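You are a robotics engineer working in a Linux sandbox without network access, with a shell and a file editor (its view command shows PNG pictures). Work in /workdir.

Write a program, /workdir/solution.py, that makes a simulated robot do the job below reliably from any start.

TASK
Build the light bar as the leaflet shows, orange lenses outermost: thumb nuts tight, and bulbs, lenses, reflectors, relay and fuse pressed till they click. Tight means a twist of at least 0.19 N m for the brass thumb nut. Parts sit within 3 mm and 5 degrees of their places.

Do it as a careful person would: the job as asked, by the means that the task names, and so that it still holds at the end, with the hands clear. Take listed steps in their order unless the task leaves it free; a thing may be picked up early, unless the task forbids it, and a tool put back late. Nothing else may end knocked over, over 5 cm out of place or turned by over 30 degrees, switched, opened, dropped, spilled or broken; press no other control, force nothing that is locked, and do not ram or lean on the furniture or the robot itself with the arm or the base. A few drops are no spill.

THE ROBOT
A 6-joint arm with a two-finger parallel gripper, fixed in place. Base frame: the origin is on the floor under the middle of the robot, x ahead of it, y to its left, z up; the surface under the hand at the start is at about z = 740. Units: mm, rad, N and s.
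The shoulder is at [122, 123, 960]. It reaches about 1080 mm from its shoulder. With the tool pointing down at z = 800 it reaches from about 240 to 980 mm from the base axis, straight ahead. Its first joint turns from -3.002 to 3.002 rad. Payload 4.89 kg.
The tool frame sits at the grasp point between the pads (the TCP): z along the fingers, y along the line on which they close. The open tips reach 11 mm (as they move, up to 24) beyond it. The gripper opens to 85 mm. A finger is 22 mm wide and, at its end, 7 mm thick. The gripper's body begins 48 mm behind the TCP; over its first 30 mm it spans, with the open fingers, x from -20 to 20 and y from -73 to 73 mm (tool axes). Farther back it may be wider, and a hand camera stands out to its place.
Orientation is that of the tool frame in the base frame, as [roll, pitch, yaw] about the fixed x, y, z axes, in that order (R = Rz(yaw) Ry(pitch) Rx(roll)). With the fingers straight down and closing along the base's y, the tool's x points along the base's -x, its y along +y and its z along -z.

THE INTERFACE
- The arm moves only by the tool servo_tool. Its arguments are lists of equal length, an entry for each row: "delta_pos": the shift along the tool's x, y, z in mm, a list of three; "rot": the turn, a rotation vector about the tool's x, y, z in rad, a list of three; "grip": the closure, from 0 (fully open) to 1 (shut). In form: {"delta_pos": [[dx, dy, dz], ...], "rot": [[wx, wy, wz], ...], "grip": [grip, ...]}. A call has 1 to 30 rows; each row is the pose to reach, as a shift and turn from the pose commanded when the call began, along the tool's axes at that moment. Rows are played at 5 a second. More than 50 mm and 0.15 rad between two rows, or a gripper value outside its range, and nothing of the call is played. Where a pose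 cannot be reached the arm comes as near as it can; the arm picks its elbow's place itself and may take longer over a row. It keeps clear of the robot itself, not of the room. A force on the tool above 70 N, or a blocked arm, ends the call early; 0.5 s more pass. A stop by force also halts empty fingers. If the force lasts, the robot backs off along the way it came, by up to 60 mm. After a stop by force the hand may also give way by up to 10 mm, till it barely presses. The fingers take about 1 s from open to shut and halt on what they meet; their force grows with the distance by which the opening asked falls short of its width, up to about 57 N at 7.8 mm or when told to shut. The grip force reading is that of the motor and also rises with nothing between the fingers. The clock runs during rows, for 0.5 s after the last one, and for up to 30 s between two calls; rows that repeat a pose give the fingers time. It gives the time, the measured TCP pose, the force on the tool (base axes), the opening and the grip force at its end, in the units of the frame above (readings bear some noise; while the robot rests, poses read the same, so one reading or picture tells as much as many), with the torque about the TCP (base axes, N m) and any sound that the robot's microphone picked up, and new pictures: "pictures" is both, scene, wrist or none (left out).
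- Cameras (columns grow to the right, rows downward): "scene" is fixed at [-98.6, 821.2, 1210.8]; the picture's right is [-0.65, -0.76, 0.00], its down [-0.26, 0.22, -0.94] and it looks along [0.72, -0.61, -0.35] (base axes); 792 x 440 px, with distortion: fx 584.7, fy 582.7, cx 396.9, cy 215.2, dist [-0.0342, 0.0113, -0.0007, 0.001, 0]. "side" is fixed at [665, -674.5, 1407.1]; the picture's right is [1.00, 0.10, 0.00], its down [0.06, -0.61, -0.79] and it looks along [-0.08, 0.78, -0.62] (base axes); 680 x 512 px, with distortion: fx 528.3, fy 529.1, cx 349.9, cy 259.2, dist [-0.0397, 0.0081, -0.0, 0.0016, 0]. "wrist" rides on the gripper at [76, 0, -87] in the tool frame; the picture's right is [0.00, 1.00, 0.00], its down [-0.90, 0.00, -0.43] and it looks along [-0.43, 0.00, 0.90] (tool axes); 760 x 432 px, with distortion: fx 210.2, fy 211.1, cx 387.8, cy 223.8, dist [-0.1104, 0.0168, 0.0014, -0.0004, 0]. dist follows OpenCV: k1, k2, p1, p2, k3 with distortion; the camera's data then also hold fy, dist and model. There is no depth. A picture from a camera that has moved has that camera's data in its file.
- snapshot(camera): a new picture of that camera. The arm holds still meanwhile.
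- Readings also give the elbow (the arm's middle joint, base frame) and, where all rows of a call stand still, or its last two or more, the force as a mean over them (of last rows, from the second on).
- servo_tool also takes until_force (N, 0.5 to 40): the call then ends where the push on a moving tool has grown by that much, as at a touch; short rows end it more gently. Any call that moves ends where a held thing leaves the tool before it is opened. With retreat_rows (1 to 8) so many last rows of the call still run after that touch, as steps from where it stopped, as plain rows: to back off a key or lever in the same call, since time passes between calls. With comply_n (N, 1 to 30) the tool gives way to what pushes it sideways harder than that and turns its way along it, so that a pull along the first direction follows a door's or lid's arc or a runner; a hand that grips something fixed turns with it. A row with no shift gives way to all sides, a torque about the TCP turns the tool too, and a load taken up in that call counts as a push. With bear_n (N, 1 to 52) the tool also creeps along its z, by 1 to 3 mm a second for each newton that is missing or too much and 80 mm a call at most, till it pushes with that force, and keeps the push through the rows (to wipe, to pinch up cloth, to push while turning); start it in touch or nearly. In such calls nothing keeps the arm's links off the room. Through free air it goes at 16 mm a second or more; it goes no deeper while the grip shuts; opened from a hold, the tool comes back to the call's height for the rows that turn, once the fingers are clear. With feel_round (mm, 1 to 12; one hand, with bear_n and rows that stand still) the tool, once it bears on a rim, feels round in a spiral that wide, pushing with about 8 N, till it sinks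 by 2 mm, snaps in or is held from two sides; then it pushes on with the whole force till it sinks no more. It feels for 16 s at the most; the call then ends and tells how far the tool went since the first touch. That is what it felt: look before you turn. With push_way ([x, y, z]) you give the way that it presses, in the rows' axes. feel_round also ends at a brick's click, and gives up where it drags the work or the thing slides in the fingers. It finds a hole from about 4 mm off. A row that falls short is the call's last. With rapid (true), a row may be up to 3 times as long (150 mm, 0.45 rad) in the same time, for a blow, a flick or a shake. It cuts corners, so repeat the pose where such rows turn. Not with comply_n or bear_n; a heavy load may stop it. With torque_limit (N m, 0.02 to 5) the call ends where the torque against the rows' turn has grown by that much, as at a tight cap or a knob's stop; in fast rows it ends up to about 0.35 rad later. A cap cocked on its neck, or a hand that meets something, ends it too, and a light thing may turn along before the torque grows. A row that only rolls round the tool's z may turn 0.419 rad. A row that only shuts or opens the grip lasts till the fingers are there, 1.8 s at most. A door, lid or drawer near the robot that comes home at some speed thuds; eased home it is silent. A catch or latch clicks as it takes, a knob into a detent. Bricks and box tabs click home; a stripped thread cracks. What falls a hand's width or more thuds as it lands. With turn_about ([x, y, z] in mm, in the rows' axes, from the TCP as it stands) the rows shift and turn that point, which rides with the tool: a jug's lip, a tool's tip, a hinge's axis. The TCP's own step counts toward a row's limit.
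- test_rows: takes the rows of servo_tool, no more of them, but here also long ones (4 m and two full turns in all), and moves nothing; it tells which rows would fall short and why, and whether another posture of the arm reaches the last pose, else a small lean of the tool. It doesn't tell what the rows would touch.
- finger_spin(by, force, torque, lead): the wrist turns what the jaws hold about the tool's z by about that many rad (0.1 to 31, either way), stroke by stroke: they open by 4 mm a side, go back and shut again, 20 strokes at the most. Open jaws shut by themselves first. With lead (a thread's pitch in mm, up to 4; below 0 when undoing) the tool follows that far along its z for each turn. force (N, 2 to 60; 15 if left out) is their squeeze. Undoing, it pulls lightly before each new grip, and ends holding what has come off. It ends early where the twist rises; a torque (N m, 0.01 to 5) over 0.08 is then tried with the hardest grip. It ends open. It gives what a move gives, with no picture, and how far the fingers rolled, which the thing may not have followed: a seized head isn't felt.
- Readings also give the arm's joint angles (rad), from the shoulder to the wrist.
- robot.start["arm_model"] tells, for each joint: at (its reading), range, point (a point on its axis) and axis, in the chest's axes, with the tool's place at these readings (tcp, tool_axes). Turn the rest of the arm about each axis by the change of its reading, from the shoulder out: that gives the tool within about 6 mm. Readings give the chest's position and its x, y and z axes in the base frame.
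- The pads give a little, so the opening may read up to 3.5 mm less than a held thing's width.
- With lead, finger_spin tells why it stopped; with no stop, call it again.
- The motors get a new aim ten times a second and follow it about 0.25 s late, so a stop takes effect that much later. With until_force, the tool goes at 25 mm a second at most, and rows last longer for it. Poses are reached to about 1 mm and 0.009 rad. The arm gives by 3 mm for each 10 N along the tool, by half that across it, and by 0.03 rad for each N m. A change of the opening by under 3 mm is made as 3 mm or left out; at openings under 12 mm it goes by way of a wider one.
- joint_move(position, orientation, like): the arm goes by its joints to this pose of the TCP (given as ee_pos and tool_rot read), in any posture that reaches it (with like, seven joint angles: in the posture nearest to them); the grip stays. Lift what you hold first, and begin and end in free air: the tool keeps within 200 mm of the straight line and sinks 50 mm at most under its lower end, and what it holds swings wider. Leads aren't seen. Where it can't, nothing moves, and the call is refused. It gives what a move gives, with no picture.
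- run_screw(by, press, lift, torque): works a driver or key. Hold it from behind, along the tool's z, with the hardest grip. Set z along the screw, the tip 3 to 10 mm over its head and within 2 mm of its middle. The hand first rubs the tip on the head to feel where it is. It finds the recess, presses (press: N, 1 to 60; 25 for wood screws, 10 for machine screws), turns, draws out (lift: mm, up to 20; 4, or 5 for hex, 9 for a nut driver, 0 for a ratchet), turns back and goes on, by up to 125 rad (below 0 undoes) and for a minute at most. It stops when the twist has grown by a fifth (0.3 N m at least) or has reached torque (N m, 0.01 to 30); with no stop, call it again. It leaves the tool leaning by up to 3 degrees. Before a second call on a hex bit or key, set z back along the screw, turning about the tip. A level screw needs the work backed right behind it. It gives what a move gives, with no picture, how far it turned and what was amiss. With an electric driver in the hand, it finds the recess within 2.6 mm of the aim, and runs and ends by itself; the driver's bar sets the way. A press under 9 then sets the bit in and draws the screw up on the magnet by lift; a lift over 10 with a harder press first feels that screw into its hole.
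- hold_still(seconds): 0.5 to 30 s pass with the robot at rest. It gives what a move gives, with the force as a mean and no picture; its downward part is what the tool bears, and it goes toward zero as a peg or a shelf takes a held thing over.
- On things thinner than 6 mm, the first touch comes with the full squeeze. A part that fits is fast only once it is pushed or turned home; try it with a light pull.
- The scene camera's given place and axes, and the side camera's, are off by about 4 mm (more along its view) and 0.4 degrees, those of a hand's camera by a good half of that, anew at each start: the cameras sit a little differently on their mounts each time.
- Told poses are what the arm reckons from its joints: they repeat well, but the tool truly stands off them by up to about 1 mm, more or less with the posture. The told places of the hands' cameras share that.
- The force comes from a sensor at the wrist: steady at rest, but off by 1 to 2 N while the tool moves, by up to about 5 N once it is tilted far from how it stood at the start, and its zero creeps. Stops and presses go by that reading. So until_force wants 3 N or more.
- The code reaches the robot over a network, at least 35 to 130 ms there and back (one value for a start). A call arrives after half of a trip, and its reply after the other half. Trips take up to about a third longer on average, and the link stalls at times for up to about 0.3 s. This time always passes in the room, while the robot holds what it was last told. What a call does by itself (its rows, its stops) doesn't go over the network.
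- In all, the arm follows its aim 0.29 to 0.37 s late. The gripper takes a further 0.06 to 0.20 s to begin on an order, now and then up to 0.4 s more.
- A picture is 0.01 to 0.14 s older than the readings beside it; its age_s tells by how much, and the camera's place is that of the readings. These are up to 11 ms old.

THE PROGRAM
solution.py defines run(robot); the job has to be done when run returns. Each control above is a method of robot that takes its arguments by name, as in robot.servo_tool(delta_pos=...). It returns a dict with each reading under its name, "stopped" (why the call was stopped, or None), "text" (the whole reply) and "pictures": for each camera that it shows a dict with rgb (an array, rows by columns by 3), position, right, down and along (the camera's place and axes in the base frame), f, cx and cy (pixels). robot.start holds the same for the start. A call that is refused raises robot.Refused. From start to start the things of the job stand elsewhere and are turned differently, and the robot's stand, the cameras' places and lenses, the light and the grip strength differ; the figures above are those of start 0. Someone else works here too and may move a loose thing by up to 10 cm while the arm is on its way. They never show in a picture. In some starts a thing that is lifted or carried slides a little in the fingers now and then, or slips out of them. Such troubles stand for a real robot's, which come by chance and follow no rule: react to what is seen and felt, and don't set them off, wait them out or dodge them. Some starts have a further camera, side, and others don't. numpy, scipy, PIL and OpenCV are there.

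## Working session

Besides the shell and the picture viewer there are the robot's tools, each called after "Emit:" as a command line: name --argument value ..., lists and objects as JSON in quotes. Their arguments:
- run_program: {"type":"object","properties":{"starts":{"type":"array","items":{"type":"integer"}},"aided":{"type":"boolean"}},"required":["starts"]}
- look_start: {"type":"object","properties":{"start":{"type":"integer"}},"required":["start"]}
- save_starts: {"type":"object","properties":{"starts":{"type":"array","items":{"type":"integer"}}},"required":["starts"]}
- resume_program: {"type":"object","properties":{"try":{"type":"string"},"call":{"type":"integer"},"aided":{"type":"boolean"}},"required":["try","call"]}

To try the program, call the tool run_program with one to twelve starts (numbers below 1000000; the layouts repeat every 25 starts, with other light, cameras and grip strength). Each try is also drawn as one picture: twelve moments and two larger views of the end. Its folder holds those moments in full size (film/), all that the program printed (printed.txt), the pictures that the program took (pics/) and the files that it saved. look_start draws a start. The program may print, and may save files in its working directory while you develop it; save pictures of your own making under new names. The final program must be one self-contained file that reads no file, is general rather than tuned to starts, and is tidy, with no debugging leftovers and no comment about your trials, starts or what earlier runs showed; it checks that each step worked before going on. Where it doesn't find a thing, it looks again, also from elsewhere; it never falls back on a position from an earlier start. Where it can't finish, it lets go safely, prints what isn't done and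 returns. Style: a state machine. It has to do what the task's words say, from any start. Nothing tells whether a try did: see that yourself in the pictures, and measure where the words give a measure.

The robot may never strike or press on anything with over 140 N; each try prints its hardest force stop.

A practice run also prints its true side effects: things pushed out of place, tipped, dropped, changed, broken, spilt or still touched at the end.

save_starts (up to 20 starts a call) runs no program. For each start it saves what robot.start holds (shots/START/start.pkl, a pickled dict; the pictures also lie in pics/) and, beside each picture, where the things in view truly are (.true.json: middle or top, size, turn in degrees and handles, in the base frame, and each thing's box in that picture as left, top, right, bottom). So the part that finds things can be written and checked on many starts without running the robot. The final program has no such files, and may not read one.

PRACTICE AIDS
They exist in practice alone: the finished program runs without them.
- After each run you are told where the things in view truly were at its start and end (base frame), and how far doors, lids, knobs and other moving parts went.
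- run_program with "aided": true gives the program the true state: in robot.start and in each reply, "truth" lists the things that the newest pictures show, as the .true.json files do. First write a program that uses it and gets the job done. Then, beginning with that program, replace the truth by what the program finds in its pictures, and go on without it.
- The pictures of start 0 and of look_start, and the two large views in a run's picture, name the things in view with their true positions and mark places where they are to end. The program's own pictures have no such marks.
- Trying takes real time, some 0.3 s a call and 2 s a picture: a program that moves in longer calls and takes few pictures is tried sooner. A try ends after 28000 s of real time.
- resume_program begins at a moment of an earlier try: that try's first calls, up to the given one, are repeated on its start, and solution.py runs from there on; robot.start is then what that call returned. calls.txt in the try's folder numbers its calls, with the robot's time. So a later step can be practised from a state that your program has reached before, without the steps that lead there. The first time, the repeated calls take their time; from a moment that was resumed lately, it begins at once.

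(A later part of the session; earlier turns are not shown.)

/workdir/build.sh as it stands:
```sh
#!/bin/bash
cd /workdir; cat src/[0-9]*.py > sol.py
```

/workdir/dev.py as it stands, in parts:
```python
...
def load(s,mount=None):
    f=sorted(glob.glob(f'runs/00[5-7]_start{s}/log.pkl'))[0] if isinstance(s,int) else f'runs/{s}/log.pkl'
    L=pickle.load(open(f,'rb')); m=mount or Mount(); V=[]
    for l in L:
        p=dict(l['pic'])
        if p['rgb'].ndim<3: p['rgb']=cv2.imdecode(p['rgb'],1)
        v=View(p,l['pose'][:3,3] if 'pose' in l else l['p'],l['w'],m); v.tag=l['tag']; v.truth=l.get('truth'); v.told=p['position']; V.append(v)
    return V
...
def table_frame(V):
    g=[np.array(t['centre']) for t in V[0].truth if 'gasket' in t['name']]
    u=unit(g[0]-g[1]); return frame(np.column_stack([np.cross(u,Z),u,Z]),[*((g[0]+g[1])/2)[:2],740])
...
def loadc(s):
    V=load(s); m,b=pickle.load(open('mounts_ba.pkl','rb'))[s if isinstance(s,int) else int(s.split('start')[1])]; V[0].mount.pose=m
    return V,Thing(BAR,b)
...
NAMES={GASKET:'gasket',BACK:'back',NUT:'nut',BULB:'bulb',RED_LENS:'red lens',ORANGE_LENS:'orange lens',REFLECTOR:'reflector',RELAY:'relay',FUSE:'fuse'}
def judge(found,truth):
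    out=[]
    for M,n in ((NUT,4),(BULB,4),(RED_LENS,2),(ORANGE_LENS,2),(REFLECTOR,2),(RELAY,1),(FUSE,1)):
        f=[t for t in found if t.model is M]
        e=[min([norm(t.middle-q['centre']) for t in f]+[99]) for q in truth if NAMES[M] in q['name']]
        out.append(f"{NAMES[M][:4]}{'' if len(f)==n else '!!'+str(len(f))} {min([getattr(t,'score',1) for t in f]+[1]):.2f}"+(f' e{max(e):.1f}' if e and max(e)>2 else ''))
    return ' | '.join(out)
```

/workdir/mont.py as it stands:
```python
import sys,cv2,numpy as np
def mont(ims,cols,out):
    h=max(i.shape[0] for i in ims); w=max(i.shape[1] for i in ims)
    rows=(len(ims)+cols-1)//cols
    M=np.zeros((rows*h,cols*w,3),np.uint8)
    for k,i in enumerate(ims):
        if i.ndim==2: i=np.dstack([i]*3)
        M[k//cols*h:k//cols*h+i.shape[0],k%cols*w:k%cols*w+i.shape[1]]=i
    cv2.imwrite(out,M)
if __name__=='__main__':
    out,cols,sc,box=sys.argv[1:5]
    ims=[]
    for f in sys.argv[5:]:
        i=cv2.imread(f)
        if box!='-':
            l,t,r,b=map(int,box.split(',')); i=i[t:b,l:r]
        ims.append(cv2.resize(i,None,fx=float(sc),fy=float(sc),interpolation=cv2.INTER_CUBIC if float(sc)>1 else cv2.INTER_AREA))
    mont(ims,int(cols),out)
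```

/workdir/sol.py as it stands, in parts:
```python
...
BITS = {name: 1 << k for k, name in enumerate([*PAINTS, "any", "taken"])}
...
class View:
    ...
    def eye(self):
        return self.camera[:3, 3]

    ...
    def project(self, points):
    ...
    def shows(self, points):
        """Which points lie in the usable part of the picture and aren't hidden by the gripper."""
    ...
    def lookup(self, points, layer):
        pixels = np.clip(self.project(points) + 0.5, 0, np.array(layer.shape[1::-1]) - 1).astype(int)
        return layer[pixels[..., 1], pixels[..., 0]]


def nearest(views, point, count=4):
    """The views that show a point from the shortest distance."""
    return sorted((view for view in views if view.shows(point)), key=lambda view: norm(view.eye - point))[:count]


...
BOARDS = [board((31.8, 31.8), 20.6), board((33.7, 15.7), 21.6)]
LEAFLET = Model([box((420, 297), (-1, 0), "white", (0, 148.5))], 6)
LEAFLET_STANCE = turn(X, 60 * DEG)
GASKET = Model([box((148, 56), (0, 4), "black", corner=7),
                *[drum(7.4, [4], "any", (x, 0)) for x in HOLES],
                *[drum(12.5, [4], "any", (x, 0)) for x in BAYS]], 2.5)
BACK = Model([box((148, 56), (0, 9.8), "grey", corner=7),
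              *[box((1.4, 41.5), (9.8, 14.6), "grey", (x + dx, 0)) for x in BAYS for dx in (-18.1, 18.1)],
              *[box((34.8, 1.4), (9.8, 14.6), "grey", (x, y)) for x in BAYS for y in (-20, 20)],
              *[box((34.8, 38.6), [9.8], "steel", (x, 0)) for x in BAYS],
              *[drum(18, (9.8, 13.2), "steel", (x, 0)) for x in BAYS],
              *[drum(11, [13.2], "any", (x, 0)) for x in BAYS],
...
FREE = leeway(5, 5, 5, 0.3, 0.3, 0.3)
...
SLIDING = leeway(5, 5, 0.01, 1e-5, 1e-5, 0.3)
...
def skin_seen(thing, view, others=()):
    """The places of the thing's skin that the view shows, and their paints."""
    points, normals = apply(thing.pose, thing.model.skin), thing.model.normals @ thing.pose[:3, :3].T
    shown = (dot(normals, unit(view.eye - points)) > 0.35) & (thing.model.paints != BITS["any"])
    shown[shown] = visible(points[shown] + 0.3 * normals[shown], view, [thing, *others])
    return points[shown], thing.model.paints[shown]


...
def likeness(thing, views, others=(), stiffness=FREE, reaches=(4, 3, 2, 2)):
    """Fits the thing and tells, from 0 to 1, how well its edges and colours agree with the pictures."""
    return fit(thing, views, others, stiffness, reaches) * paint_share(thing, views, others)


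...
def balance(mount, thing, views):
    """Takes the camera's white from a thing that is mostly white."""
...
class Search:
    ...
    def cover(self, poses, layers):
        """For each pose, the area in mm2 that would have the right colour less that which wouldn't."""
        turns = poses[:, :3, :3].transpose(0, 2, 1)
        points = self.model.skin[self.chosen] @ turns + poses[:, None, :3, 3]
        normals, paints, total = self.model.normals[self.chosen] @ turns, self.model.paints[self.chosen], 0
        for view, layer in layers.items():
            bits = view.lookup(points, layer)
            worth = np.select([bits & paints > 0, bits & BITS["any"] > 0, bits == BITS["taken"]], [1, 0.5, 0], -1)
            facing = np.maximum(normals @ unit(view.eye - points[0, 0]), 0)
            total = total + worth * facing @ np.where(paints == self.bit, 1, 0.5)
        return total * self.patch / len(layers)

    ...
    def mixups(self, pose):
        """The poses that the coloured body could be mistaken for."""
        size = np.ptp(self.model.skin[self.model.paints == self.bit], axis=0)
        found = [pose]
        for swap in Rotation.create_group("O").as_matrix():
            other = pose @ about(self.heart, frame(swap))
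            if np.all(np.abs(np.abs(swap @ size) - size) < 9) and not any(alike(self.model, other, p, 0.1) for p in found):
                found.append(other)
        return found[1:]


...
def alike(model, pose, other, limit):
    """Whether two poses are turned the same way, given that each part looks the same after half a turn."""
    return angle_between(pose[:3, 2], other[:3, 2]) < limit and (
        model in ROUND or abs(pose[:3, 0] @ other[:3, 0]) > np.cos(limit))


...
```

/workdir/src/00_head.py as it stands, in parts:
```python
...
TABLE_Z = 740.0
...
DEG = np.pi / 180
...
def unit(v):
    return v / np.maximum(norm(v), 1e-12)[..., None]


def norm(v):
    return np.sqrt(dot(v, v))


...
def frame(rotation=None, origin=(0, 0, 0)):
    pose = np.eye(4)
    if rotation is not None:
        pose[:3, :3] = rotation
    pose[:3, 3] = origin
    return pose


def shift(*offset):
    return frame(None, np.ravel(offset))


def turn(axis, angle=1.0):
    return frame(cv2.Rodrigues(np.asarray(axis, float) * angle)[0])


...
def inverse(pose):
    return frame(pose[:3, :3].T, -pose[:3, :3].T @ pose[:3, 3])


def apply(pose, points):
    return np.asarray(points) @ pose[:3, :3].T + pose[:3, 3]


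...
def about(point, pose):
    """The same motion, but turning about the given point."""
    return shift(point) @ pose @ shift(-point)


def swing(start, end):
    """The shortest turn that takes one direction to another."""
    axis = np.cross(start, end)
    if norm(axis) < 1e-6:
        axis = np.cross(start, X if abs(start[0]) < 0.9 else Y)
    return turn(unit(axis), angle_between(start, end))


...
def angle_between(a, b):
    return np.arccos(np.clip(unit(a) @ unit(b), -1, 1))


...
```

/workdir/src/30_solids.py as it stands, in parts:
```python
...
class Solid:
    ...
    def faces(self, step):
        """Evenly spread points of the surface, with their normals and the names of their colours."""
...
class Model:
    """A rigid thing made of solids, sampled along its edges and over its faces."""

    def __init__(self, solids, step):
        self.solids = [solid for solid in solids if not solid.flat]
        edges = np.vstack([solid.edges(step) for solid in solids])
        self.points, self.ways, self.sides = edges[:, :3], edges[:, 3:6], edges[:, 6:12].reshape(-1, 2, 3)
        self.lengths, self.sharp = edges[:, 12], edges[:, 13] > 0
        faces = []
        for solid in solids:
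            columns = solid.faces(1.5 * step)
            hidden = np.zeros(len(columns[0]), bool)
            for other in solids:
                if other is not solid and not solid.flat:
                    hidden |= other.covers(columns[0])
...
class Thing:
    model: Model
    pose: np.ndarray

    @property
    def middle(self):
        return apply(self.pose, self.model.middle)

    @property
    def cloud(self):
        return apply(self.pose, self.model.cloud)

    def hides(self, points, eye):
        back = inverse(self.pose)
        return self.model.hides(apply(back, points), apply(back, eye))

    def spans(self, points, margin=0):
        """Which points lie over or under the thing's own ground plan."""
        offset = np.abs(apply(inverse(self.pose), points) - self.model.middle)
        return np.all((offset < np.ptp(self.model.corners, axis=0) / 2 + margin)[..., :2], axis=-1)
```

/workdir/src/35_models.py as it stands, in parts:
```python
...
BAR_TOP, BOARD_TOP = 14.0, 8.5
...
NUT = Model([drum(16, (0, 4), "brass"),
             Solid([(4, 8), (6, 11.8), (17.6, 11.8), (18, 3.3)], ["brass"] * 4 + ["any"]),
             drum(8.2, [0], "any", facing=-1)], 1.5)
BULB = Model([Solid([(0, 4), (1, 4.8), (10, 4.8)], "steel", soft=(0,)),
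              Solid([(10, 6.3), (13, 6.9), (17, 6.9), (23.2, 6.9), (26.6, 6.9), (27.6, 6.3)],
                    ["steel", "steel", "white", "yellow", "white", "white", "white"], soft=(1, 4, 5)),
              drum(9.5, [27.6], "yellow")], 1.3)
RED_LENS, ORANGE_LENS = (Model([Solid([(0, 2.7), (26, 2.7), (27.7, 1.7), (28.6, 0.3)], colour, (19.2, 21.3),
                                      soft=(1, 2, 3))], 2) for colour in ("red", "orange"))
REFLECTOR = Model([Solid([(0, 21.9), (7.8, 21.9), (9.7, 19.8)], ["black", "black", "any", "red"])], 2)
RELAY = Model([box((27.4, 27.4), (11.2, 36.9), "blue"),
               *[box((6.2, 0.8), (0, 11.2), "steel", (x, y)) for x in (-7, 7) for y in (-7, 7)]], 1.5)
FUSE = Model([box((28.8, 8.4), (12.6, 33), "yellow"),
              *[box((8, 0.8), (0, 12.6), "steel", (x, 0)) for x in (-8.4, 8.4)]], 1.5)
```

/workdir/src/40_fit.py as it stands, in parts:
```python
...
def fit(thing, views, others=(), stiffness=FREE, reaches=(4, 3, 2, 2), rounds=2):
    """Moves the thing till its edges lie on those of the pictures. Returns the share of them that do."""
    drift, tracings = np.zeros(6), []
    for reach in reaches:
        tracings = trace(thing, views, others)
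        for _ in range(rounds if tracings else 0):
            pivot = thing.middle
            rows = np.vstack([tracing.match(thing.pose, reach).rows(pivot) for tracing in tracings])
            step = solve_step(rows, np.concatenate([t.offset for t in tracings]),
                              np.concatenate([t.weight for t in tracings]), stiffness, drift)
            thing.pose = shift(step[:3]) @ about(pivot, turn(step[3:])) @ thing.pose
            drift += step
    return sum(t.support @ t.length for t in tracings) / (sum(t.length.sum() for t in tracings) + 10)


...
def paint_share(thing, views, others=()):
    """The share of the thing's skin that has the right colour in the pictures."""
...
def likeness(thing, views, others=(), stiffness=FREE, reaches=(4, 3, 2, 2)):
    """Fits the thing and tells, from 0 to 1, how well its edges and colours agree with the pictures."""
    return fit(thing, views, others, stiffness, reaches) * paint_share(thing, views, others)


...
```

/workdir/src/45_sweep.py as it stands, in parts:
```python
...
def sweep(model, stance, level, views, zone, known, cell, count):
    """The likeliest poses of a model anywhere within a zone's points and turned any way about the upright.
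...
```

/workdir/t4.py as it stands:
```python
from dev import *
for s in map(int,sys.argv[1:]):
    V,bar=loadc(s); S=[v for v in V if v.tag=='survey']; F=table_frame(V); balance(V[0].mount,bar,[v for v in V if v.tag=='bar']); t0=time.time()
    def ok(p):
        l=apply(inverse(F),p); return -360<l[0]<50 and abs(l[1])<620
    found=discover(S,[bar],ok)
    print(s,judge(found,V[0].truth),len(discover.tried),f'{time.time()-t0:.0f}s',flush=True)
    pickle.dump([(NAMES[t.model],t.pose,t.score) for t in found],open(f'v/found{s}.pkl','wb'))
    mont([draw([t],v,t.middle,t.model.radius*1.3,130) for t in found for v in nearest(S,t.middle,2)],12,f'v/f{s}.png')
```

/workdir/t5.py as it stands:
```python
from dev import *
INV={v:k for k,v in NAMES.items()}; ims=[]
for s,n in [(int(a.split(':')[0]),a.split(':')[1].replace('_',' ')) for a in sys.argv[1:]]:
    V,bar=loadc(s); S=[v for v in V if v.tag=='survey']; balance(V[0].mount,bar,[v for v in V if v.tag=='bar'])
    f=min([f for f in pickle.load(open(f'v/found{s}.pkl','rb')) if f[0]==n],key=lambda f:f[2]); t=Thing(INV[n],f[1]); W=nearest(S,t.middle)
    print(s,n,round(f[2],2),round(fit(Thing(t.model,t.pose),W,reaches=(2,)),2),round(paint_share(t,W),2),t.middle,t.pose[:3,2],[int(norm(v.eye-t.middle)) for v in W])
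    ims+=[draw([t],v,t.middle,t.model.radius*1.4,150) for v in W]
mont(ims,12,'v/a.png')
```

View /workdir/v/a.png

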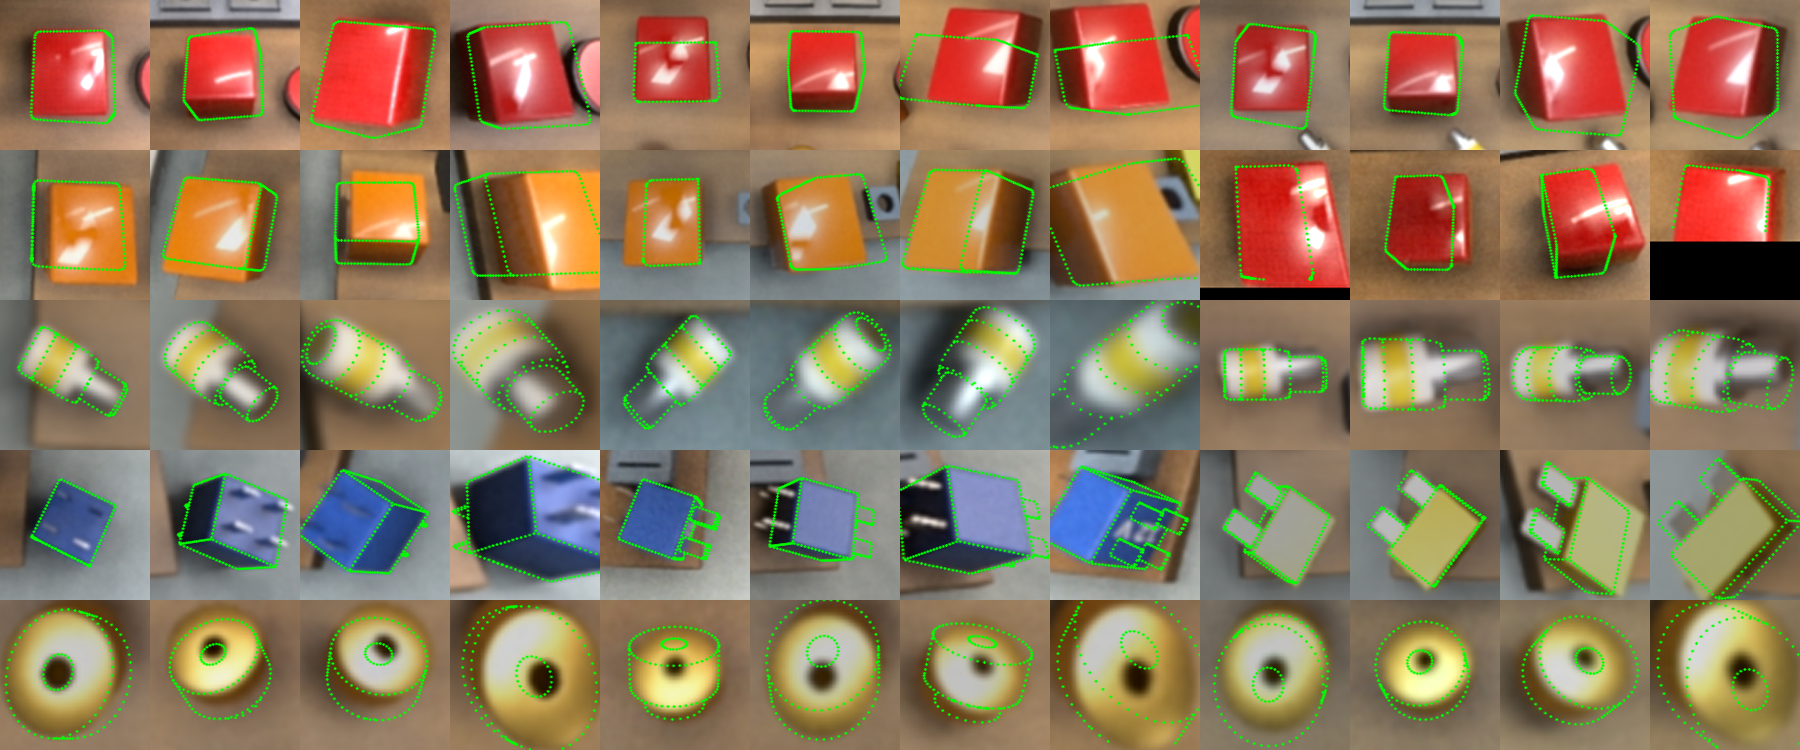

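```bash
cd /workdir && python - <<'E'
s=open('src/40_fit.py').read()
s=s.replace('''Returns the share of them that do."""''','''
    Returns the length in pixels of the edges that do, and that of all its edges in view."""''').replace("pictures. \n","pictures.\n")
s=s.replace("return sum(t.support @ t.length for t in tracings) / (sum(t.length.sum() for t in tracings) + 10)","return sum(t.support @ t.length for t in tracings), sum(t.length.sum() for t in tracings) + 10")
s=s.replace('''from 0 to 1, how well its edges and colours agree with the pictures."""
    return fit(thing, views, others, stiffness, reaches) * paint_share(thing, views, others)''','''from 0 to about 1, how well its edges and colours agree with the pictures."""
    borne, length = fit(thing, views, others, stiffness, reaches)
    return borne / length * paint_share(thing, views, others) / thing.model.clearness''')
open('src/40_fit.py','w').write(s)
s=open('src/30_solids.py').read()
s=s.replace('''over its faces."""

    def __init__(self, solids, step):
''','''over its faces.
    `clearness` is the share of its edges that a fair picture shows."""

    def __init__(self, solids, step, clearness=0.5):
        self.clearness = clearness
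''')
s=s.replace("    pose: np.ndarray\n","    pose: np.ndarray\n    likeness: float = 0.0\n")
open('src/30_solids.py','w').write(s)
s=open('src/35_models.py').read()
s=s.replace('"yellow")], 1.3)','"yellow")], 1.3, 0.27)')
open('src/35_models.py','w').write(s)
s=open('dev.py').read()
s=s.replace("getattr(t,'score',1)","t.likeness")
open('dev.py','w').write(s)
E
cat > src/50_find.py <<'E'
# ---------------------------------------------------------------- finding small coloured things

class Search:
    """What is needed to tell a small part by its colour and to guess how it lies. `ups` are the
    directions of its frame that point up where it lies flat."""

    def __init__(self, model, paint, ups):
        self.model, self.bit = model, BITS[paint]
        own = model.skin[model.paints == self.bit]
        self.heart, self.size = (own.min(0) + own.max(0)) / 2, np.ptp(own, axis=0)
        painted = np.flatnonzero(model.paints != BITS["any"])
        self.chosen = np.random.default_rng(0).permutation(painted)[:130]
        self.patch = model.patch * len(painted) / len(self.chosen)
        self.rests = [np.array([turn(Z, yaw * DEG) @ swing(up, Z) @ shift(-self.heart)
                                for yaw in range(0, 360 if up[2] == 0 else 1 if model in ROUND else 180, 15)])
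                      for up in ups]

    def cover(self, poses, layers):
        """For each pose, the area in mm2 that would have the right colour less that which wouldn't."""
        turns = poses[:, :3, :3].transpose(0, 2, 1)
        points = self.model.skin[self.chosen] @ turns + poses[:, None, :3, 3]
        normals, paints, total = self.model.normals[self.chosen] @ turns, self.model.paints[self.chosen], 0
        for view, layer in layers.items():
            bits = view.lookup(points, layer)
            worth = np.select([bits & paints > 0, bits & BITS["any"] > 0, bits == BITS["taken"]], [1, 0.5, 0], -1)
            facing = np.maximum(normals @ unit(view.eye - points[0, 0]), 0)
            total = total + worth * facing @ np.where(paints == self.bit, 1, 0.5)
        return total * self.patch / len(layers)

    def climb(self, poses, layers, freedom, count):
        """Betters the poses' cover by random steps, and returns the best few that differ, with their cover."""
        chance, covers = np.random.default_rng(1), self.cover(poses, layers)
        for kept, spread in ((8, 4), (8, 3), (6, 2), (4, 1.5), (3, 0.8)):
            poses = poses[np.argsort(-covers)[:kept * count]]
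            brood = 40 * count // len(poses)
            tries = np.repeat(poses, brood, axis=0)
            steps = chance.normal(0, spread, (len(tries), 6)) * freedom
            steps[::brood] = 0
            hearts = tries[:, :3, :3] @ self.heart + tries[:, :3, 3] + steps[:, :3]
            tries[:, :3, :3] = Rotation.from_rotvec(steps[:, 3:]).as_matrix() @ tries[:, :3, :3]
            tries[:, :3, 3] = hearts - tries[:, :3, :3] @ self.heart
            covers = self.cover(tries, layers).reshape(-1, brood)
            poses, covers = tries[np.arange(len(poses)) * brood + covers.argmax(1)], covers.max(1)
        distinct = []
        for k in np.argsort(-covers):
            if not any(alike(self.model, poses[k], pose, 25 * DEG) and abs(pose[2, 3] - poses[k, 2, 3]) < 4
                       for _, pose in distinct):
                distinct.append((covers[k], poses[k]))
        return distinct[:count]

    def flat_guesses(self, point, ray, layers):
        for rests in self.rests:
            heights = TABLE_Z + np.array([0, BOARD_TOP, BAR_TOP]) - apply(rests[0], self.model.corners)[:, 2].min()
            poses = np.vstack([shift(point + ray * (height - point[2]) / ray[2]) @ rests for height in heights])
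            yield from self.climb(poses, layers, [1, 1, 0, 0, 0, 0.03], 2)

    def tumbled_guesses(self, point, ray, layers):
        turns = [frame(rotation) @ shift(-self.heart) for rotation in Rotation.random(100, 0).as_matrix()]
        return self.climb(shift(point) @ np.vstack([turns, *self.rests]), layers, [1, 1, 1, 0.04, 0.04, 0.04], 4)

    def mixups(self, pose):
        """The poses that the coloured body could be mistaken for."""
        found = [pose]
        for swap in Rotation.create_group("O").as_matrix():
            other = pose @ about(self.heart, frame(swap))
            same_shape = np.all(np.abs(np.abs(swap @ self.size) - self.size) < 9)
            if same_shape and not any(alike(self.model, other, earlier, 0.1) for earlier in found):
                found.append(other)
        return found[1:]


ROUND = (NUT, BULB, REFLECTOR)
SEARCHES = [Search(RED_LENS, "red", [Z, X, Y]), Search(REFLECTOR, "red", [Z]),
            Search(ORANGE_LENS, "orange", [Z, X, Y]), Search(RELAY, "blue", [-Z, X]),
            Search(NUT, "brass", [Z, -Z, X]), Search(FUSE, "yellow", [Z, X, Y]), Search(BULB, "yellow", [Z, -Z, X])]
BLOBS = [BITS["red"], BITS["orange"], BITS["blue"], BITS["brass"] | BITS["yellow"]]
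FAIR, GOOD = 0.5, 0.85


def alike(model, pose, other, limit):
    """Whether two poses are turned the same way, given that each part looks the same after half a turn."""
    return angle_between(pose[:3, 2], other[:3, 2]) < limit and (
        model in ROUND or abs(pose[:3, 0] @ other[:3, 0]) > np.cos(limit))


def identify(point, ray, searches, layers, others):
    """The part that best explains the colour seen along a ray through a point, if any does."""
    views, results = list(layers), [(0, Thing(None, None), None)]
    others = [other for other in others if norm(other.middle - point) < other.model.radius + 50]

    def attempt(search, pose):
        thing = Thing(search.model, pose)
        borne, length = fit(thing, views, others, reaches=(5, 3, 2))
        share = paint_share(thing, views, others)
        thing.likeness = borne / length * share / thing.model.clearness
        merit = (borne - 0.12 * length) * share * max(search.cover(thing.pose[None], layers)[0], 0) ** 0.3
        if thing.cloud[:, 2].min() > TABLE_Z - 4:
            results.append((merit, thing, search))
            results.sort(key=lambda result: -result[0])

    for guess in (Search.flat_guesses, Search.tumbled_guesses):
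        guesses = [(cover, search, pose) for search in searches for cover, pose in guess(search, point, ray, layers)]
        most = max(cover for cover, _, _ in guesses)
        for cover, search, pose in guesses:
            if cover > max(0.5 * most, 25):
                attempt(search, pose)
        _, thing, search = results[0]
        for pose in search.mixups(thing.pose) if thing.likeness > 0.3 else ():
            attempt(search, pose)
        if results[0][1].likeness > GOOD or most < 25:
            break
    return results[0][1] if results[0][1].likeness > FAIR else None


def blot(layers, thing):
    """Marks what a known thing hides, or shows of its own colour, as taken."""
    for view, layer in layers.items():
        mask = np.zeros(layer.shape, np.uint8)
        if any(search.model is thing.model for search in SEARCHES):
            groups = [thing.model.corners]
        else:
            groups = [point + 3 * np.vstack([X, Y, -X, -Y]) for point in thing.model.skin[thing.model.paints == BITS["brass"]]]
        for group in groups:
            if apply(inverse(view.camera) @ thing.pose, group[0])[2] > 10:
                cv2.fillConvexPoly(mask, cv2.convexHull(np.int32(view.project(apply(thing.pose, group)) + 0.5)), 1)
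        layer[cv2.dilate(mask, np.ones((5, 5))) > 0] = BITS["taken"]


def blob_rays(view, layer, bits):
    """The rays through the middle of each patch of a colour, with its glare and holes filled in."""
    mask = layer & bits > 0
    mask = ndimage.binary_dilation(ndimage.binary_erosion(mask), iterations=8, mask=mask | (layer & BITS["any"] > 0))
    depth = cv2.distanceTransform(np.uint8(ndimage.binary_fill_holes(mask)), cv2.DIST_L2, 3)
    labels = ndimage.label(depth > 1.3)[0]
    for k, (rows, columns) in enumerate(ndimage.find_objects(labels), 1):
        inner = depth[rows, columns] * (labels[rows, columns] == k)
        yield view.ray(np.argwhere(inner > 0.9 * inner.max()).mean(0)[::-1] + (columns.start, rows.start))


def discover(views, known, searched):
    """Finds the small parts that the views show besides the known things, at points that `searched` admits."""
    layers, found = {view: view.paints.copy() for view in views}, []
    for thing in known:
        blot(layers, thing)
    for bits in BLOBS:
        tried = []
        for view in views:
            for ray in blob_rays(view, layers[view], bits):
                line = view.eye + np.outer((TABLE_Z + np.arange(4, 50, 2) - view.eye[2]) / min(ray[2], -0.1), ray)
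                near = {other: layers[other] for other in nearest(views, line[6])} if searched(line[6]) else {}
                if view not in near or len(near) < 2:
                    continue
                votes = np.mean([other.lookup(line, layer) & (bits | BITS["any"]) > 0 for other, layer in near.items()], 0)
                point = line[votes == votes.max()][:12].mean(0)
                if votes.max() < 0.5 or any(norm(point - place) < 6 for place in tried):
                    continue
                tried.append(point)
                thing = identify(point, ray, [search for search in SEARCHES if search.bit & bits], near, known + found)
                if thing and all(norm(thing.middle - other.middle) > 12 for other in known + found):
                    found.append(thing)
                    blot(layers, thing)
    return found


E
./build.sh; sed -i 's/len(discover.tried),//; s/t\.score/t.likeness/' t4.py; sed -i 's/round(fit(Thing(t.model,t.pose),W,reaches=(2,)),2),//' t5.py; export OMP_NUM_THREADS=1; (python t4.py $(seq 0 12) > v/o1.txt 2>&1 &  python t4.py $(seq 13 24) > v/o2.txt 2>&1; wait); cat v/o1.txt v/o2.txt
```

```text
0 nut 0.89 | bulb 0.62 e2.2 | red  0.94 | oran 0.77 | refl 0.92 | rela 0.79 | fuse 1.00 12s
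1 nut 0.66 e3.3 | bulb 1.00 e2.3 | red  1.00 | oran 0.93 | refl 1.00 | rela 0.98 | fuse 1.00 10s
2 nut 1.00 | bulb 1.00 | red  0.99 | oran 0.80 | refl 1.00 | rela 1.00 | fuse 1.00 11s
3 nut 0.80 | bulb 1.00 | red  1.00 | oran 0.61 | refl 0.98 | rela 0.57 e3.1 | fuse 0.87 20s
4 nut 1.00 | bulb 1.00 | red  1.00 | oran 0.91 e2.4 | refl 1.00 | rela 0.96 | fuse 1.00 9s
5 nut 1.00 | bulb 1.00 | red  1.00 | oran 0.75 | refl 1.00 | rela 1.00 | fuse 1.00 16s
6 nut 1.00 | bulb 0.93 e2.3 | red  0.85 | oran 0.88 | refl 1.00 | rela 0.87 | fuse 1.00 15s
7 nut 0.76 | bulb!!5 0.50 e15.6 | red  0.98 | oran 0.88 | refl 1.00 | rela 1.00 | fuse 1.00 12s
8 nut 1.00 | bulb 0.88 | red  0.98 | oran 0.98 | refl 1.00 | rela 0.95 | fuse 1.00 10s
9 nut 0.94 | bulb 0.67 e2.4 | red  1.00 | oran 0.80 e2.0 | refl 0.81 e3.8 | rela 0.85 | fuse 1.00 9s
10 nut 1.00 | bulb 0.75 e12.8 | red  1.00 | oran 0.77 | refl 1.00 | rela 0.84 | fuse 1.00 13s
11 nut 0.99 | bulb 1.00 e2.2 | red  0.99 | oran 0.54 e2.2 | refl 1.00 | rela 0.93 | fuse 1.00 11s
12 nut 1.00 | bulb 0.77 e3.1 | red  1.00 | oran 0.56 | refl 1.00 | rela 1.00 | fuse 1.00 10s
13 nut 1.00 | bulb 1.00 | red  0.89 | oran 0.86 | refl 1.00 | rela 0.87 | fuse 1.00 14s
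14 nut 0.80 | bulb 0.81 e2.6 | red  1.00 | oran 0.95 | refl 1.00 | rela 0.97 | fuse 0.60 17s
15 nut 0.80 | bulb 0.66 e3.9 | red  1.00 | oran 0.90 | refl 1.00 | rela 0.81 | fuse 1.00 12s
16 nut 0.65 | bulb 0.99 | red  0.93 | oran 0.76 | refl 1.00 | rela 0.76 | fuse 1.00 14s
17 nut 1.00 | bulb 1.00 | red  0.97 | oran 0.89 | refl 0.86 | rela 0.82 | fuse 1.00 10s
18 nut 0.92 | bulb 0.60 e11.6 | red  0.86 | oran 0.86 | refl 0.92 | rela 0.79 | fuse 1.00 15s
19 nut 0.99 | bulb 0.63 e10.6 | red  0.98 | oran 0.89 | refl 0.88 | rela 0.85 | fuse 0.87 19s
20 nut 0.53 e3.4 | bulb 0.86 | red  1.00 | oran 0.92 | refl 0.92 | rela 0.89 | fuse 1.00 11s
21 nut 0.63 e4.0 | bulb!!6 0.62 e2.2 | red  1.00 | oran 0.68 e2.1 | refl 1.00 | rela 1.00 | fuse 1.00 18s
22 nut 0.87 | bulb!!7 0.54 e2.5 | red  0.83 | oran 0.86 | refl 0.86 e2.5 | rela 0.85 | fuse 1.00 23s
23 nut 0.95 | bulb 0.64 e13.8 | red  0.93 | oran 0.85 e2.6 | refl 0.99 | rela 0.81 | fuse 1.00 11s
24 nut 1.00 | bulb 0.68 e15.4 | red  1.00 | oran 0.87 e2.5 | refl 1.00 | rela 0.91 | fuse 1.00 10s
```

```bash
cd /workdir && python t5.py 7:bulb 10:bulb 18:bulb 19:bulb 21:bulb 22:bulb 23:bulb 24:bulb 15:bulb 11:orange_lens 3:relay 14:fuse 20:nut 21:nut 1:nut
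```

```text
7 bulb 0.5 0.76 [ 845.41 -120.25  761.65] [ 0.46  0.51 -0.73] [219, 268, 281, 286]
10 bulb 0.75 0.92 [567.29 689.08 756.75] [ 0.93 -0.36 -0.08] [206, 214, 256, 362]
18 bulb 0.6 0.83 [469.88 613.58 746.53] [ 0.03 -0.99  0.13] [216, 248, 251, 342]
19 bulb 0.63 0.78 [483.39 535.7  753.86] [ 0.34 -0.92  0.19] [205, 230, 255, 323]
21 bulb 0.62 0.66 [704.23 658.26 755.36] [ 0.97 -0.06 -0.22] [210, 218, 229, 245]
22 bulb 0.54 0.82 [786.03 733.78 745.5 ] [ 1.   -0.01 -0.04] [256, 274, 303, 367]
23 bulb 0.64 0.9 [592.5   64.11 756.56] [-0.2  -0.98 -0.06] [214, 220, 233, 235]
24 bulb 0.68 0.85 [480.84 643.32 758.8 ] [ 0.89 -0.32 -0.33] [209, 218, 291]
15 bulb 0.66 0.85 [541.75 483.93 746.69] [-0.81  0.58  0.05] [215, 231, 253, 259]
11 orange lens 0.54 0.76 [655.08 -11.41 769.16] [ 0.01 -1.   -0.06] [201, 204, 233, 237]
3 relay 0.57 0.88 [578.56 452.44 761.34] [ 0.98  0.19 -0.01] [202, 232, 241, 258]
14 fuse 0.6 0.82 [ 581.07 -237.83  749.43] [ 0.9  -0.43 -0.05] [214, 234, 314]
20 nut 0.53 0.92 [166.85 847.69 748.83] [-0.07  0.13  0.99] [216, 224, 250, 250]
21 nut 0.63 0.88 [ 464.15 -137.41  748.36] [-1.   -0.03 -0.02] [221, 226, 285]
1 nut 0.66 0.86 [ 613.88 -249.23  748.78] [-0.99 -0.08 -0.1 ] [211, 243, 331]
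```

View /workdir/v/a.png

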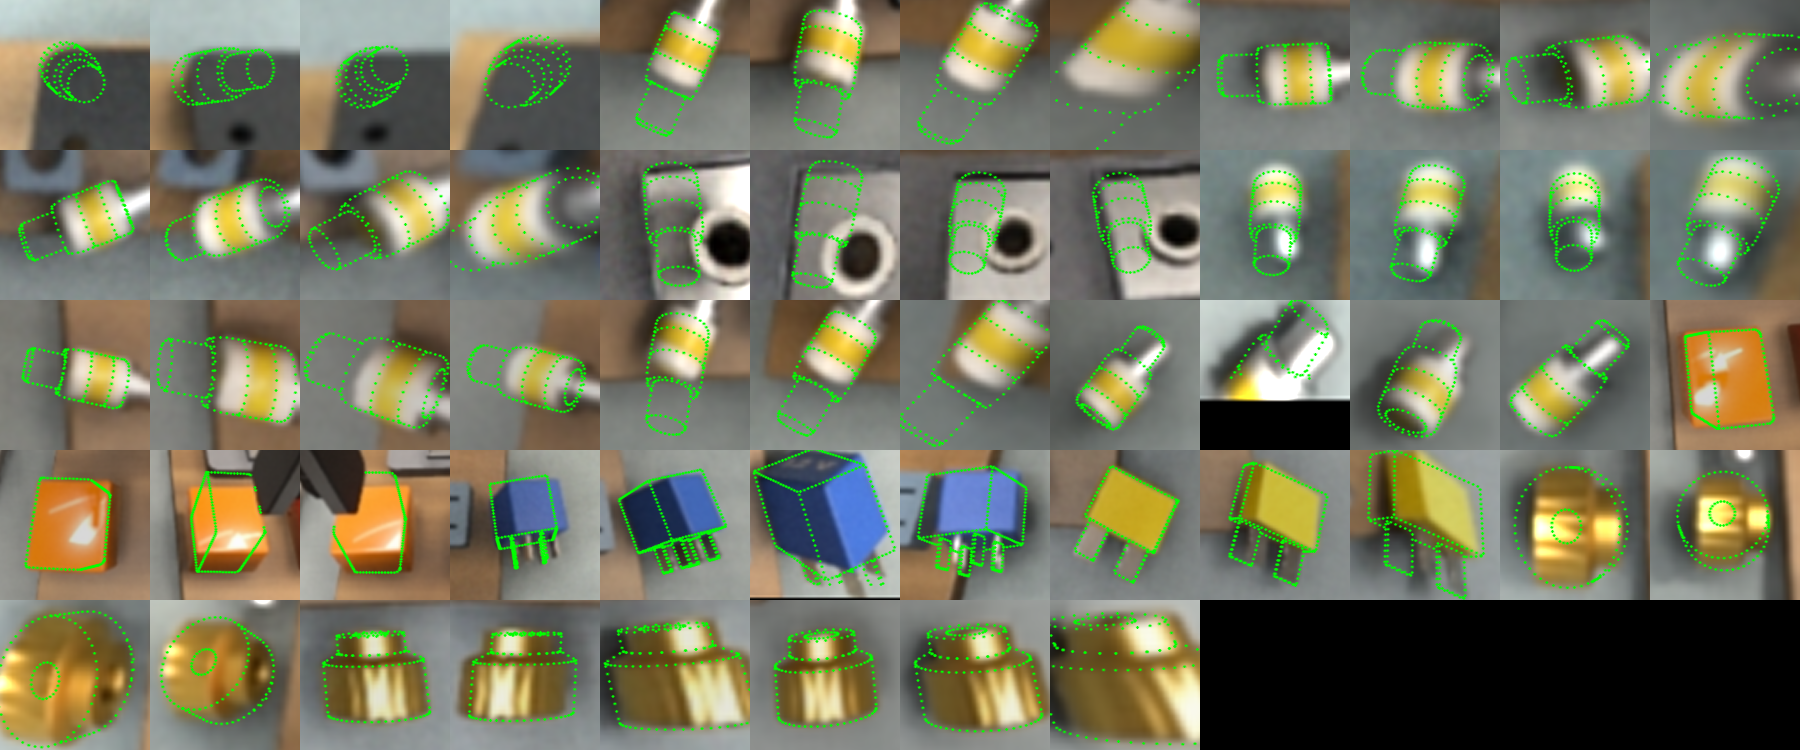

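```bash
cd /workdir && python - <<'E'
s=open('src/50_find.py').read()
s=s.replace("(own.min(0) + own.max(0)) / 2, np.ptp(own, axis=0)","Z * np.percentile(own[:, 2], [25, 75]).mean(), np.ptp(own, axis=0)")
s=s.replace('''    def climb(self''','''    def shows_colour(self, thing, layers):
        seen = [(view, *skin_seen(thing, view)) for view in layers]
        bits = np.concatenate([view.lookup(points[paints == self.bit], layers[view]) for view, points, paints in seen])
        return np.count_nonzero(bits & self.bit) > 0.3 * len(bits)

    def climb(self''')
s=s.replace("if thing.cloud[:, 2].min() > TABLE_Z - 4:","if thing.cloud[:, 2].min() > TABLE_Z - 4 and search.shows_colour(thing, layers):")
s=s.replace("for guess in (Search.flat_guesses, Search.tumbled_guesses):","for guess in (Search.flat_guesses, Search.tumbled_guesses, Search.flat_guesses):")
s=s.replace('''        if results[0][1].likeness > GOOD or most < 25:
            break
''','''        _, thing, search = results[0]
        if thing.likeness > GOOD or most < 25 or (search is None and guess is Search.tumbled_guesses):
            break
        if search:
            point, ray = apply(thing.pose, search.heart), Z
''')
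open('src/50_find.py','w').write(s)
E
./build.sh; python -c "
from sol import *
print([s.heart[2] for s in SEARCHES])"; export OMP_NUM_THREADS=1; (python t4.py $(seq 0 12) > v/o1.txt 2>&1 &  python t4.py $(seq 13 24) > v/o2.txt 2>&1; wait); cat v/o1.txt v/o2.txt | sed 's/[a-z]* *1.00 | //g'
```

```text
[np.float64(14.147222222222222), np.float64(9.7), np.float64(14.147222222222222), np.float64(24.049999999999997), np.float64(11.575000000000001), np.float64(22.8), np.float64(20.099999999999998)]
0 nut 0.89 | bulb 0.61 e3.0 | red  0.99 | oran 0.77 | refl 0.92 | rela 0.79 | fuse 1.00 13s
1 nut 0.84 | bulb 0.99 e2.8 | oran 0.93 | rela 0.98 | fuse 1.00 8s
2 bulb 0.96 e2.1 | red  0.99 | oran 0.80 | fuse 1.00 8s
3 nut 0.80 | oran 0.89 | refl 0.98 | fuse 0.87 16s
4 oran 0.92 e2.4 | rela 0.96 | fuse 1.00 9s
5 oran 0.74 | fuse 1.00 15s
6 bulb 0.97 | red  0.85 | oran 0.88 | rela 0.87 | fuse 1.00 14s
7 nut 0.74 | red  0.94 | oran 0.87 | fuse 1.00 12s
8 red  0.98 | oran 0.98 | rela 0.95 | fuse 1.00 9s
9 nut 0.93 | oran 0.80 e2.0 | refl 0.92 | rela 0.85 | fuse 1.00 10s
10 bulb!!3 0.97 | oran 0.77 | fuse 1.00 12s
11 nut 0.98 | bulb 1.00 e2.0 | red  0.99 | oran 0.94 e2.3 | rela 0.93 | fuse 1.00 11s
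12 bulb 0.94 | oran 0.88 e3.5 | fuse 1.00 10s
13 red  0.89 | oran 0.87 | rela 0.87 | fuse 1.00 12s
14 nut 0.79 | bulb 0.86 e3.3 | red  0.95 | oran 0.95 | rela 0.97 | fuse 1.00 13s
15 nut 0.83 | bulb 0.86 e2.4 | oran 0.90 | rela 0.82 | fuse 1.00 10s
16 nut 0.66 | bulb 0.91 | red  0.94 | oran 0.76 | rela 0.79 | fuse 1.00 14s
17 nut 1.00 e2.0 | red  0.96 | oran 0.89 | refl 0.86 | rela 0.82 | fuse 1.00 10s
18 nut 0.92 | bulb 0.85 | red  0.81 | oran 0.86 | refl 0.92 | rela 0.79 | fuse 1.00 14s
19 nut 0.99 | bulb 0.94 | red  0.93 | oran 0.87 | refl 0.88 | rela 0.85 | fuse 0.87 17s
20 nut 0.54 e4.0 | bulb 0.93 | oran 0.92 | refl 0.92 | rela 0.89 | fuse 1.00 11s
21 nut 0.96 | oran 0.94 e2.1 | fuse 1.00 15s
22 nut 0.86 | bulb 0.58 e2.0 | red  0.84 | oran 0.86 | refl 0.86 e2.5 | rela 0.85 | fuse 1.00 24s
23 nut 0.96 | bulb 1.00 e4.7 | red  0.90 | oran 0.84 e2.5 | refl 0.99 | rela 0.81 | fuse 1.00 12s
24 bulb 0.82 e2.3 | oran 0.87 e2.5 | rela 0.91 | fuse 1.00 10s
```

```bash
cd /workdir && cat >> src/45_sweep.py <<'E'
def locate(models, stance, level, views, zone, known, cell, count=3):
    """The best match for any of some models of like outline, either way round; None where nothing looks like it."""
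    found = []
    for pose in sweep(models[0], stance, level, views, zone, known, cell, count):
        near = sorted(views, key=lambda view: norm(view.eye - pose[:3, 3]))[:6]
        for model, yaw in itertools.product(models, (0, np.pi)):
            thing = Thing(model, about(pose[:3, 3], turn(Z, yaw)) @ pose)
            thing.likeness = likeness(thing, near, (), FREE if model in (GASKET, BACK) else SLIDING, (7, 5, 3, 2))
            found.append(thing)
    return max(found, key=lambda thing: thing.likeness, default=None)


E
./build.sh; cat > t6.py <<'E'
from dev import *
INV={v:k for k,v in NAMES.items()}
for s in map(int,sys.argv[1:]):
    V,bar=loadc(s); O=V[:3]; S=[v for v in V if v.tag=='survey']; F=table_frame(V); balance(V[0].mount,bar,O); t0=time.time()
    known=[bar]; zone=bar.middle+[[-420,-420,0],[420,420,0]]; out=[]
    for k in range(2):
        b=locate(BOARDS[:1],shift(0,0,740),748.5,O,zone,known,5); known.append(b); out.append(b.likeness)
    away=unit(np.cross(known[1].middle-known[2].middle,Z)); away*=np.sign(away@bar.middle)
    c=(known[1].middle+known[2].middle)/2+away*260
    lf=locate([LEAFLET],shift(0,0,741)@LEAFLET_STANCE,741,O,c+[[-180,-180,0],[180,180,0]],known,5); out.append(lf.likeness)
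    for k in (1,2):
        R=[]
        for M,y in itertools.product(BOARDS,(0,np.pi)):
            t=Thing(M,known[k].pose@turn(Z,y)); t.likeness=likeness(t,nearest(S,t.middle,6),(),SLIDING,(7,5,3,2)); R.append(t)
        R.sort(key=lambda t:-t.likeness); known[k]=R[0]; out+=[R[0].likeness,R[1].likeness,R[2].likeness,BOARDS.index(R[0].model)]
    P=[]
    for M,z,lv in ((GASKET,756.5,760.5),)*2+((BACK,748.5,758.3),)*2+((GASKET,756.5,760.5),(BACK,748.5,758.3)):
        t=locate([M],shift(0,0,z),lv,S,apply(F,[[-340,-500,0],[40,500,0],[-340,500,0],[40,-500,0]]),P,3)
        out.append(t.likeness if t else 0)
        if len(P)<4: P.append(t)
    e=max(min(norm(t.middle-q['centre']) for t in P) for q in V[0].truth if 'gasket' in q['name'] or 'back' in q['name'])
    print(s,np.array(out),f'e{e:.1f}',(inverse(F)@lf.pose)[:2,3].round(),f'{time.time()-t0:.0f}s',flush=True)
    pickle.dump(dict(bar=bar.pose,boards=[(BOARDS.index(b.model),b.pose) for b in known[1:]],leaflet=lf.pose,parts=[(NAMES[t.model],t.pose) for t in P]+[f[:2] for f in pickle.load(open(f'v/found{s}.pkl','rb'))]),open(f'v/world{s}.pkl','wb'))
E
export OMP_NUM_THREADS=1; (python t6.py $(seq 0 12) > v/o1.txt 2>&1 &  python t6.py $(seq 13 24) > v/o2.txt 2>&1; wait); cat v/o1.txt v/o2.txt; python -c "
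import pickle,numpy as np
print(np.array(pickle.load(open('shots/0/start.pkl','rb'))['arm_model']['range']).T)"
```

```text
0 [0.51 0.47 1.1  0.52 0.43 0.36 1.   0.45 0.39 0.3  0.   1.33 1.2  1.22 1.11 0.06 0.28] e0.9 [ 82. -41.] 16s
1 [0.62 0.51 1.15 0.56 0.44 0.39 1.   0.55 0.48 0.33 0.   1.44 1.4  1.28 1.2  0.23 0.3 ] e0.9 [63. 13.] 16s
2 [0.73 0.58 1.36 0.47 0.4  0.27 0.   0.56 0.44 0.39 1.   1.45 1.34 1.28 1.11 0.41 0.28] e0.8 [ 54. -19.] 16s
3 [0.64 0.57 1.35 0.54 0.45 0.33 0.   0.62 0.48 0.46 1.   1.39 1.17 1.28 1.21 0.04 0.29] e1.0 [68. 33.] 16s
4 [0.61 0.39 1.32 0.53 0.42 0.37 1.   0.36 0.33 0.28 0.   1.39 1.39 1.3  1.2  0.09 0.3 ] e0.8 [ 75. -39.] 17s
5 [0.69 0.43 1.26 0.53 0.45 0.36 0.   0.44 0.43 0.4  1.   1.38 1.34 1.26 1.26 0.02 0.26] e2.0 [77.  7.] 24s
6 [0.75 0.59 1.21 0.56 0.48 0.34 0.   0.53 0.45 0.37 1.   1.49 1.44 1.3  1.11 0.11 0.31] e1.1 [84. 70.] 15s
7 [0.59 0.54 1.07 0.53 0.44 0.35 1.   0.4  0.36 0.28 0.   1.3  1.29 1.24 1.18 0.27 0.32] e1.2 [ 87. -23.] 16s
8 [0.68 0.52 1.15 0.48 0.41 0.29 0.   0.45 0.43 0.4  1.   1.36 1.3  1.26 1.24 0.41 0.31] e1.4 [ 54. -12.] 23s
9 [0.61 0.54 1.23 0.5  0.45 0.3  0.   0.54 0.4  0.39 1.   1.27 1.25 1.25 1.01 0.11 0.28] e0.8 [75. 10.] 15s
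10 [0.5  0.68 1.05 0.54 0.4  0.39 1.   0.45 0.41 0.27 0.   1.47 1.38 1.27 1.1  0.35 0.31] e1.2 [75. 22.] 15s
11 [0.62 0.6  1.21 0.49 0.42 0.32 0.   0.58 0.48 0.42 1.   1.44 1.41 1.3  1.14 0.06 0.3 ] e1.3 [91.  6.] 14s
12 [0.63 0.5  1.23 0.52 0.45 0.31 0.   0.52 0.49 0.45 1.   1.39 1.37 1.3  1.18 0.13 0.28] e0.7 [ 70. -12.] 15s
13 [0.67 0.56 1.25 0.48 0.42 0.28 0.   0.54 0.45 0.34 1.   1.33 1.3  1.29 1.11 0.32 0.29] e0.8 [90. 28.] 15s
14 [0.61 0.59 1.2  0.52 0.45 0.31 0.   0.58 0.47 0.42 1.   1.43 1.4  1.27 1.13 0.16 0.33] e1.4 [72. 61.] 16s
15 [0.59 0.7  1.37 0.59 0.46 0.43 1.   0.51 0.44 0.31 0.   1.41 1.37 1.28 1.17 0.29 0.32] e1.0 [ 72. -14.] 16s
16 [0.53 0.69 1.23 0.57 0.43 0.36 1.   0.58 0.51 0.34 0.   1.42 1.41 1.28 1.12 0.26 0.31] e0.9 [75. -1.] 16s
17 [0.62 0.48 1.26 0.42 0.36 0.25 0.   0.36 0.33 0.33 1.   1.42 1.13 1.18 1.17 0.26 0.29] e1.9 [ 66. -21.] 17s
18 [0.54 0.46 1.06 0.42 0.37 0.25 0.   0.43 0.34 0.3  1.   1.26 1.21 1.19 1.05 0.22 0.3 ] e1.4 [66. 20.] 16s
19 [0.52 0.47 1.16 0.53 0.43 0.38 1.   0.45 0.32 0.31 0.   1.22 1.16 1.17 1.12 0.02 0.31] e1.1 [ 90. -16.] 16s
20 [0.62 0.51 1.37 0.64 0.53 0.46 1.   0.59 0.52 0.42 0.   1.42 1.35 1.32 1.3  0.22 0.33] e1.0 [68. 52.] 22s
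21 [0.58 0.59 1.19 0.63 0.51 0.45 1.   0.43 0.41 0.35 0.   1.46 1.45 1.34 1.19 0.3  0.34] e1.2 [83. 10.] 15s
22 [0.56 0.52 1.17 0.42 0.37 0.27 0.   0.46 0.39 0.31 1.   1.14 0.97 1.09 0.95 0.14 0.35] e1.4 [77. 39.] 15s
23 [0.49 0.61 1.35 0.52 0.41 0.35 1.   0.5  0.44 0.3  0.   1.4  1.28 1.26 1.02 0.03 0.31] e0.9 [ 66. -53.] 15s
24 [0.61 0.59 1.2  0.46 0.39 0.3  0.   0.55 0.45 0.39 1.   1.43 1.34 1.31 1.19 0.27 0.29] e1.9 [87. 59.] 15s
[[-2.96706 -1.65806  0.       0.03491 -1.15192 -2.96706 -3.05433]
 [ 2.96706  1.95477  0.       2.86234  4.76475  2.96706  3.05433]]
```

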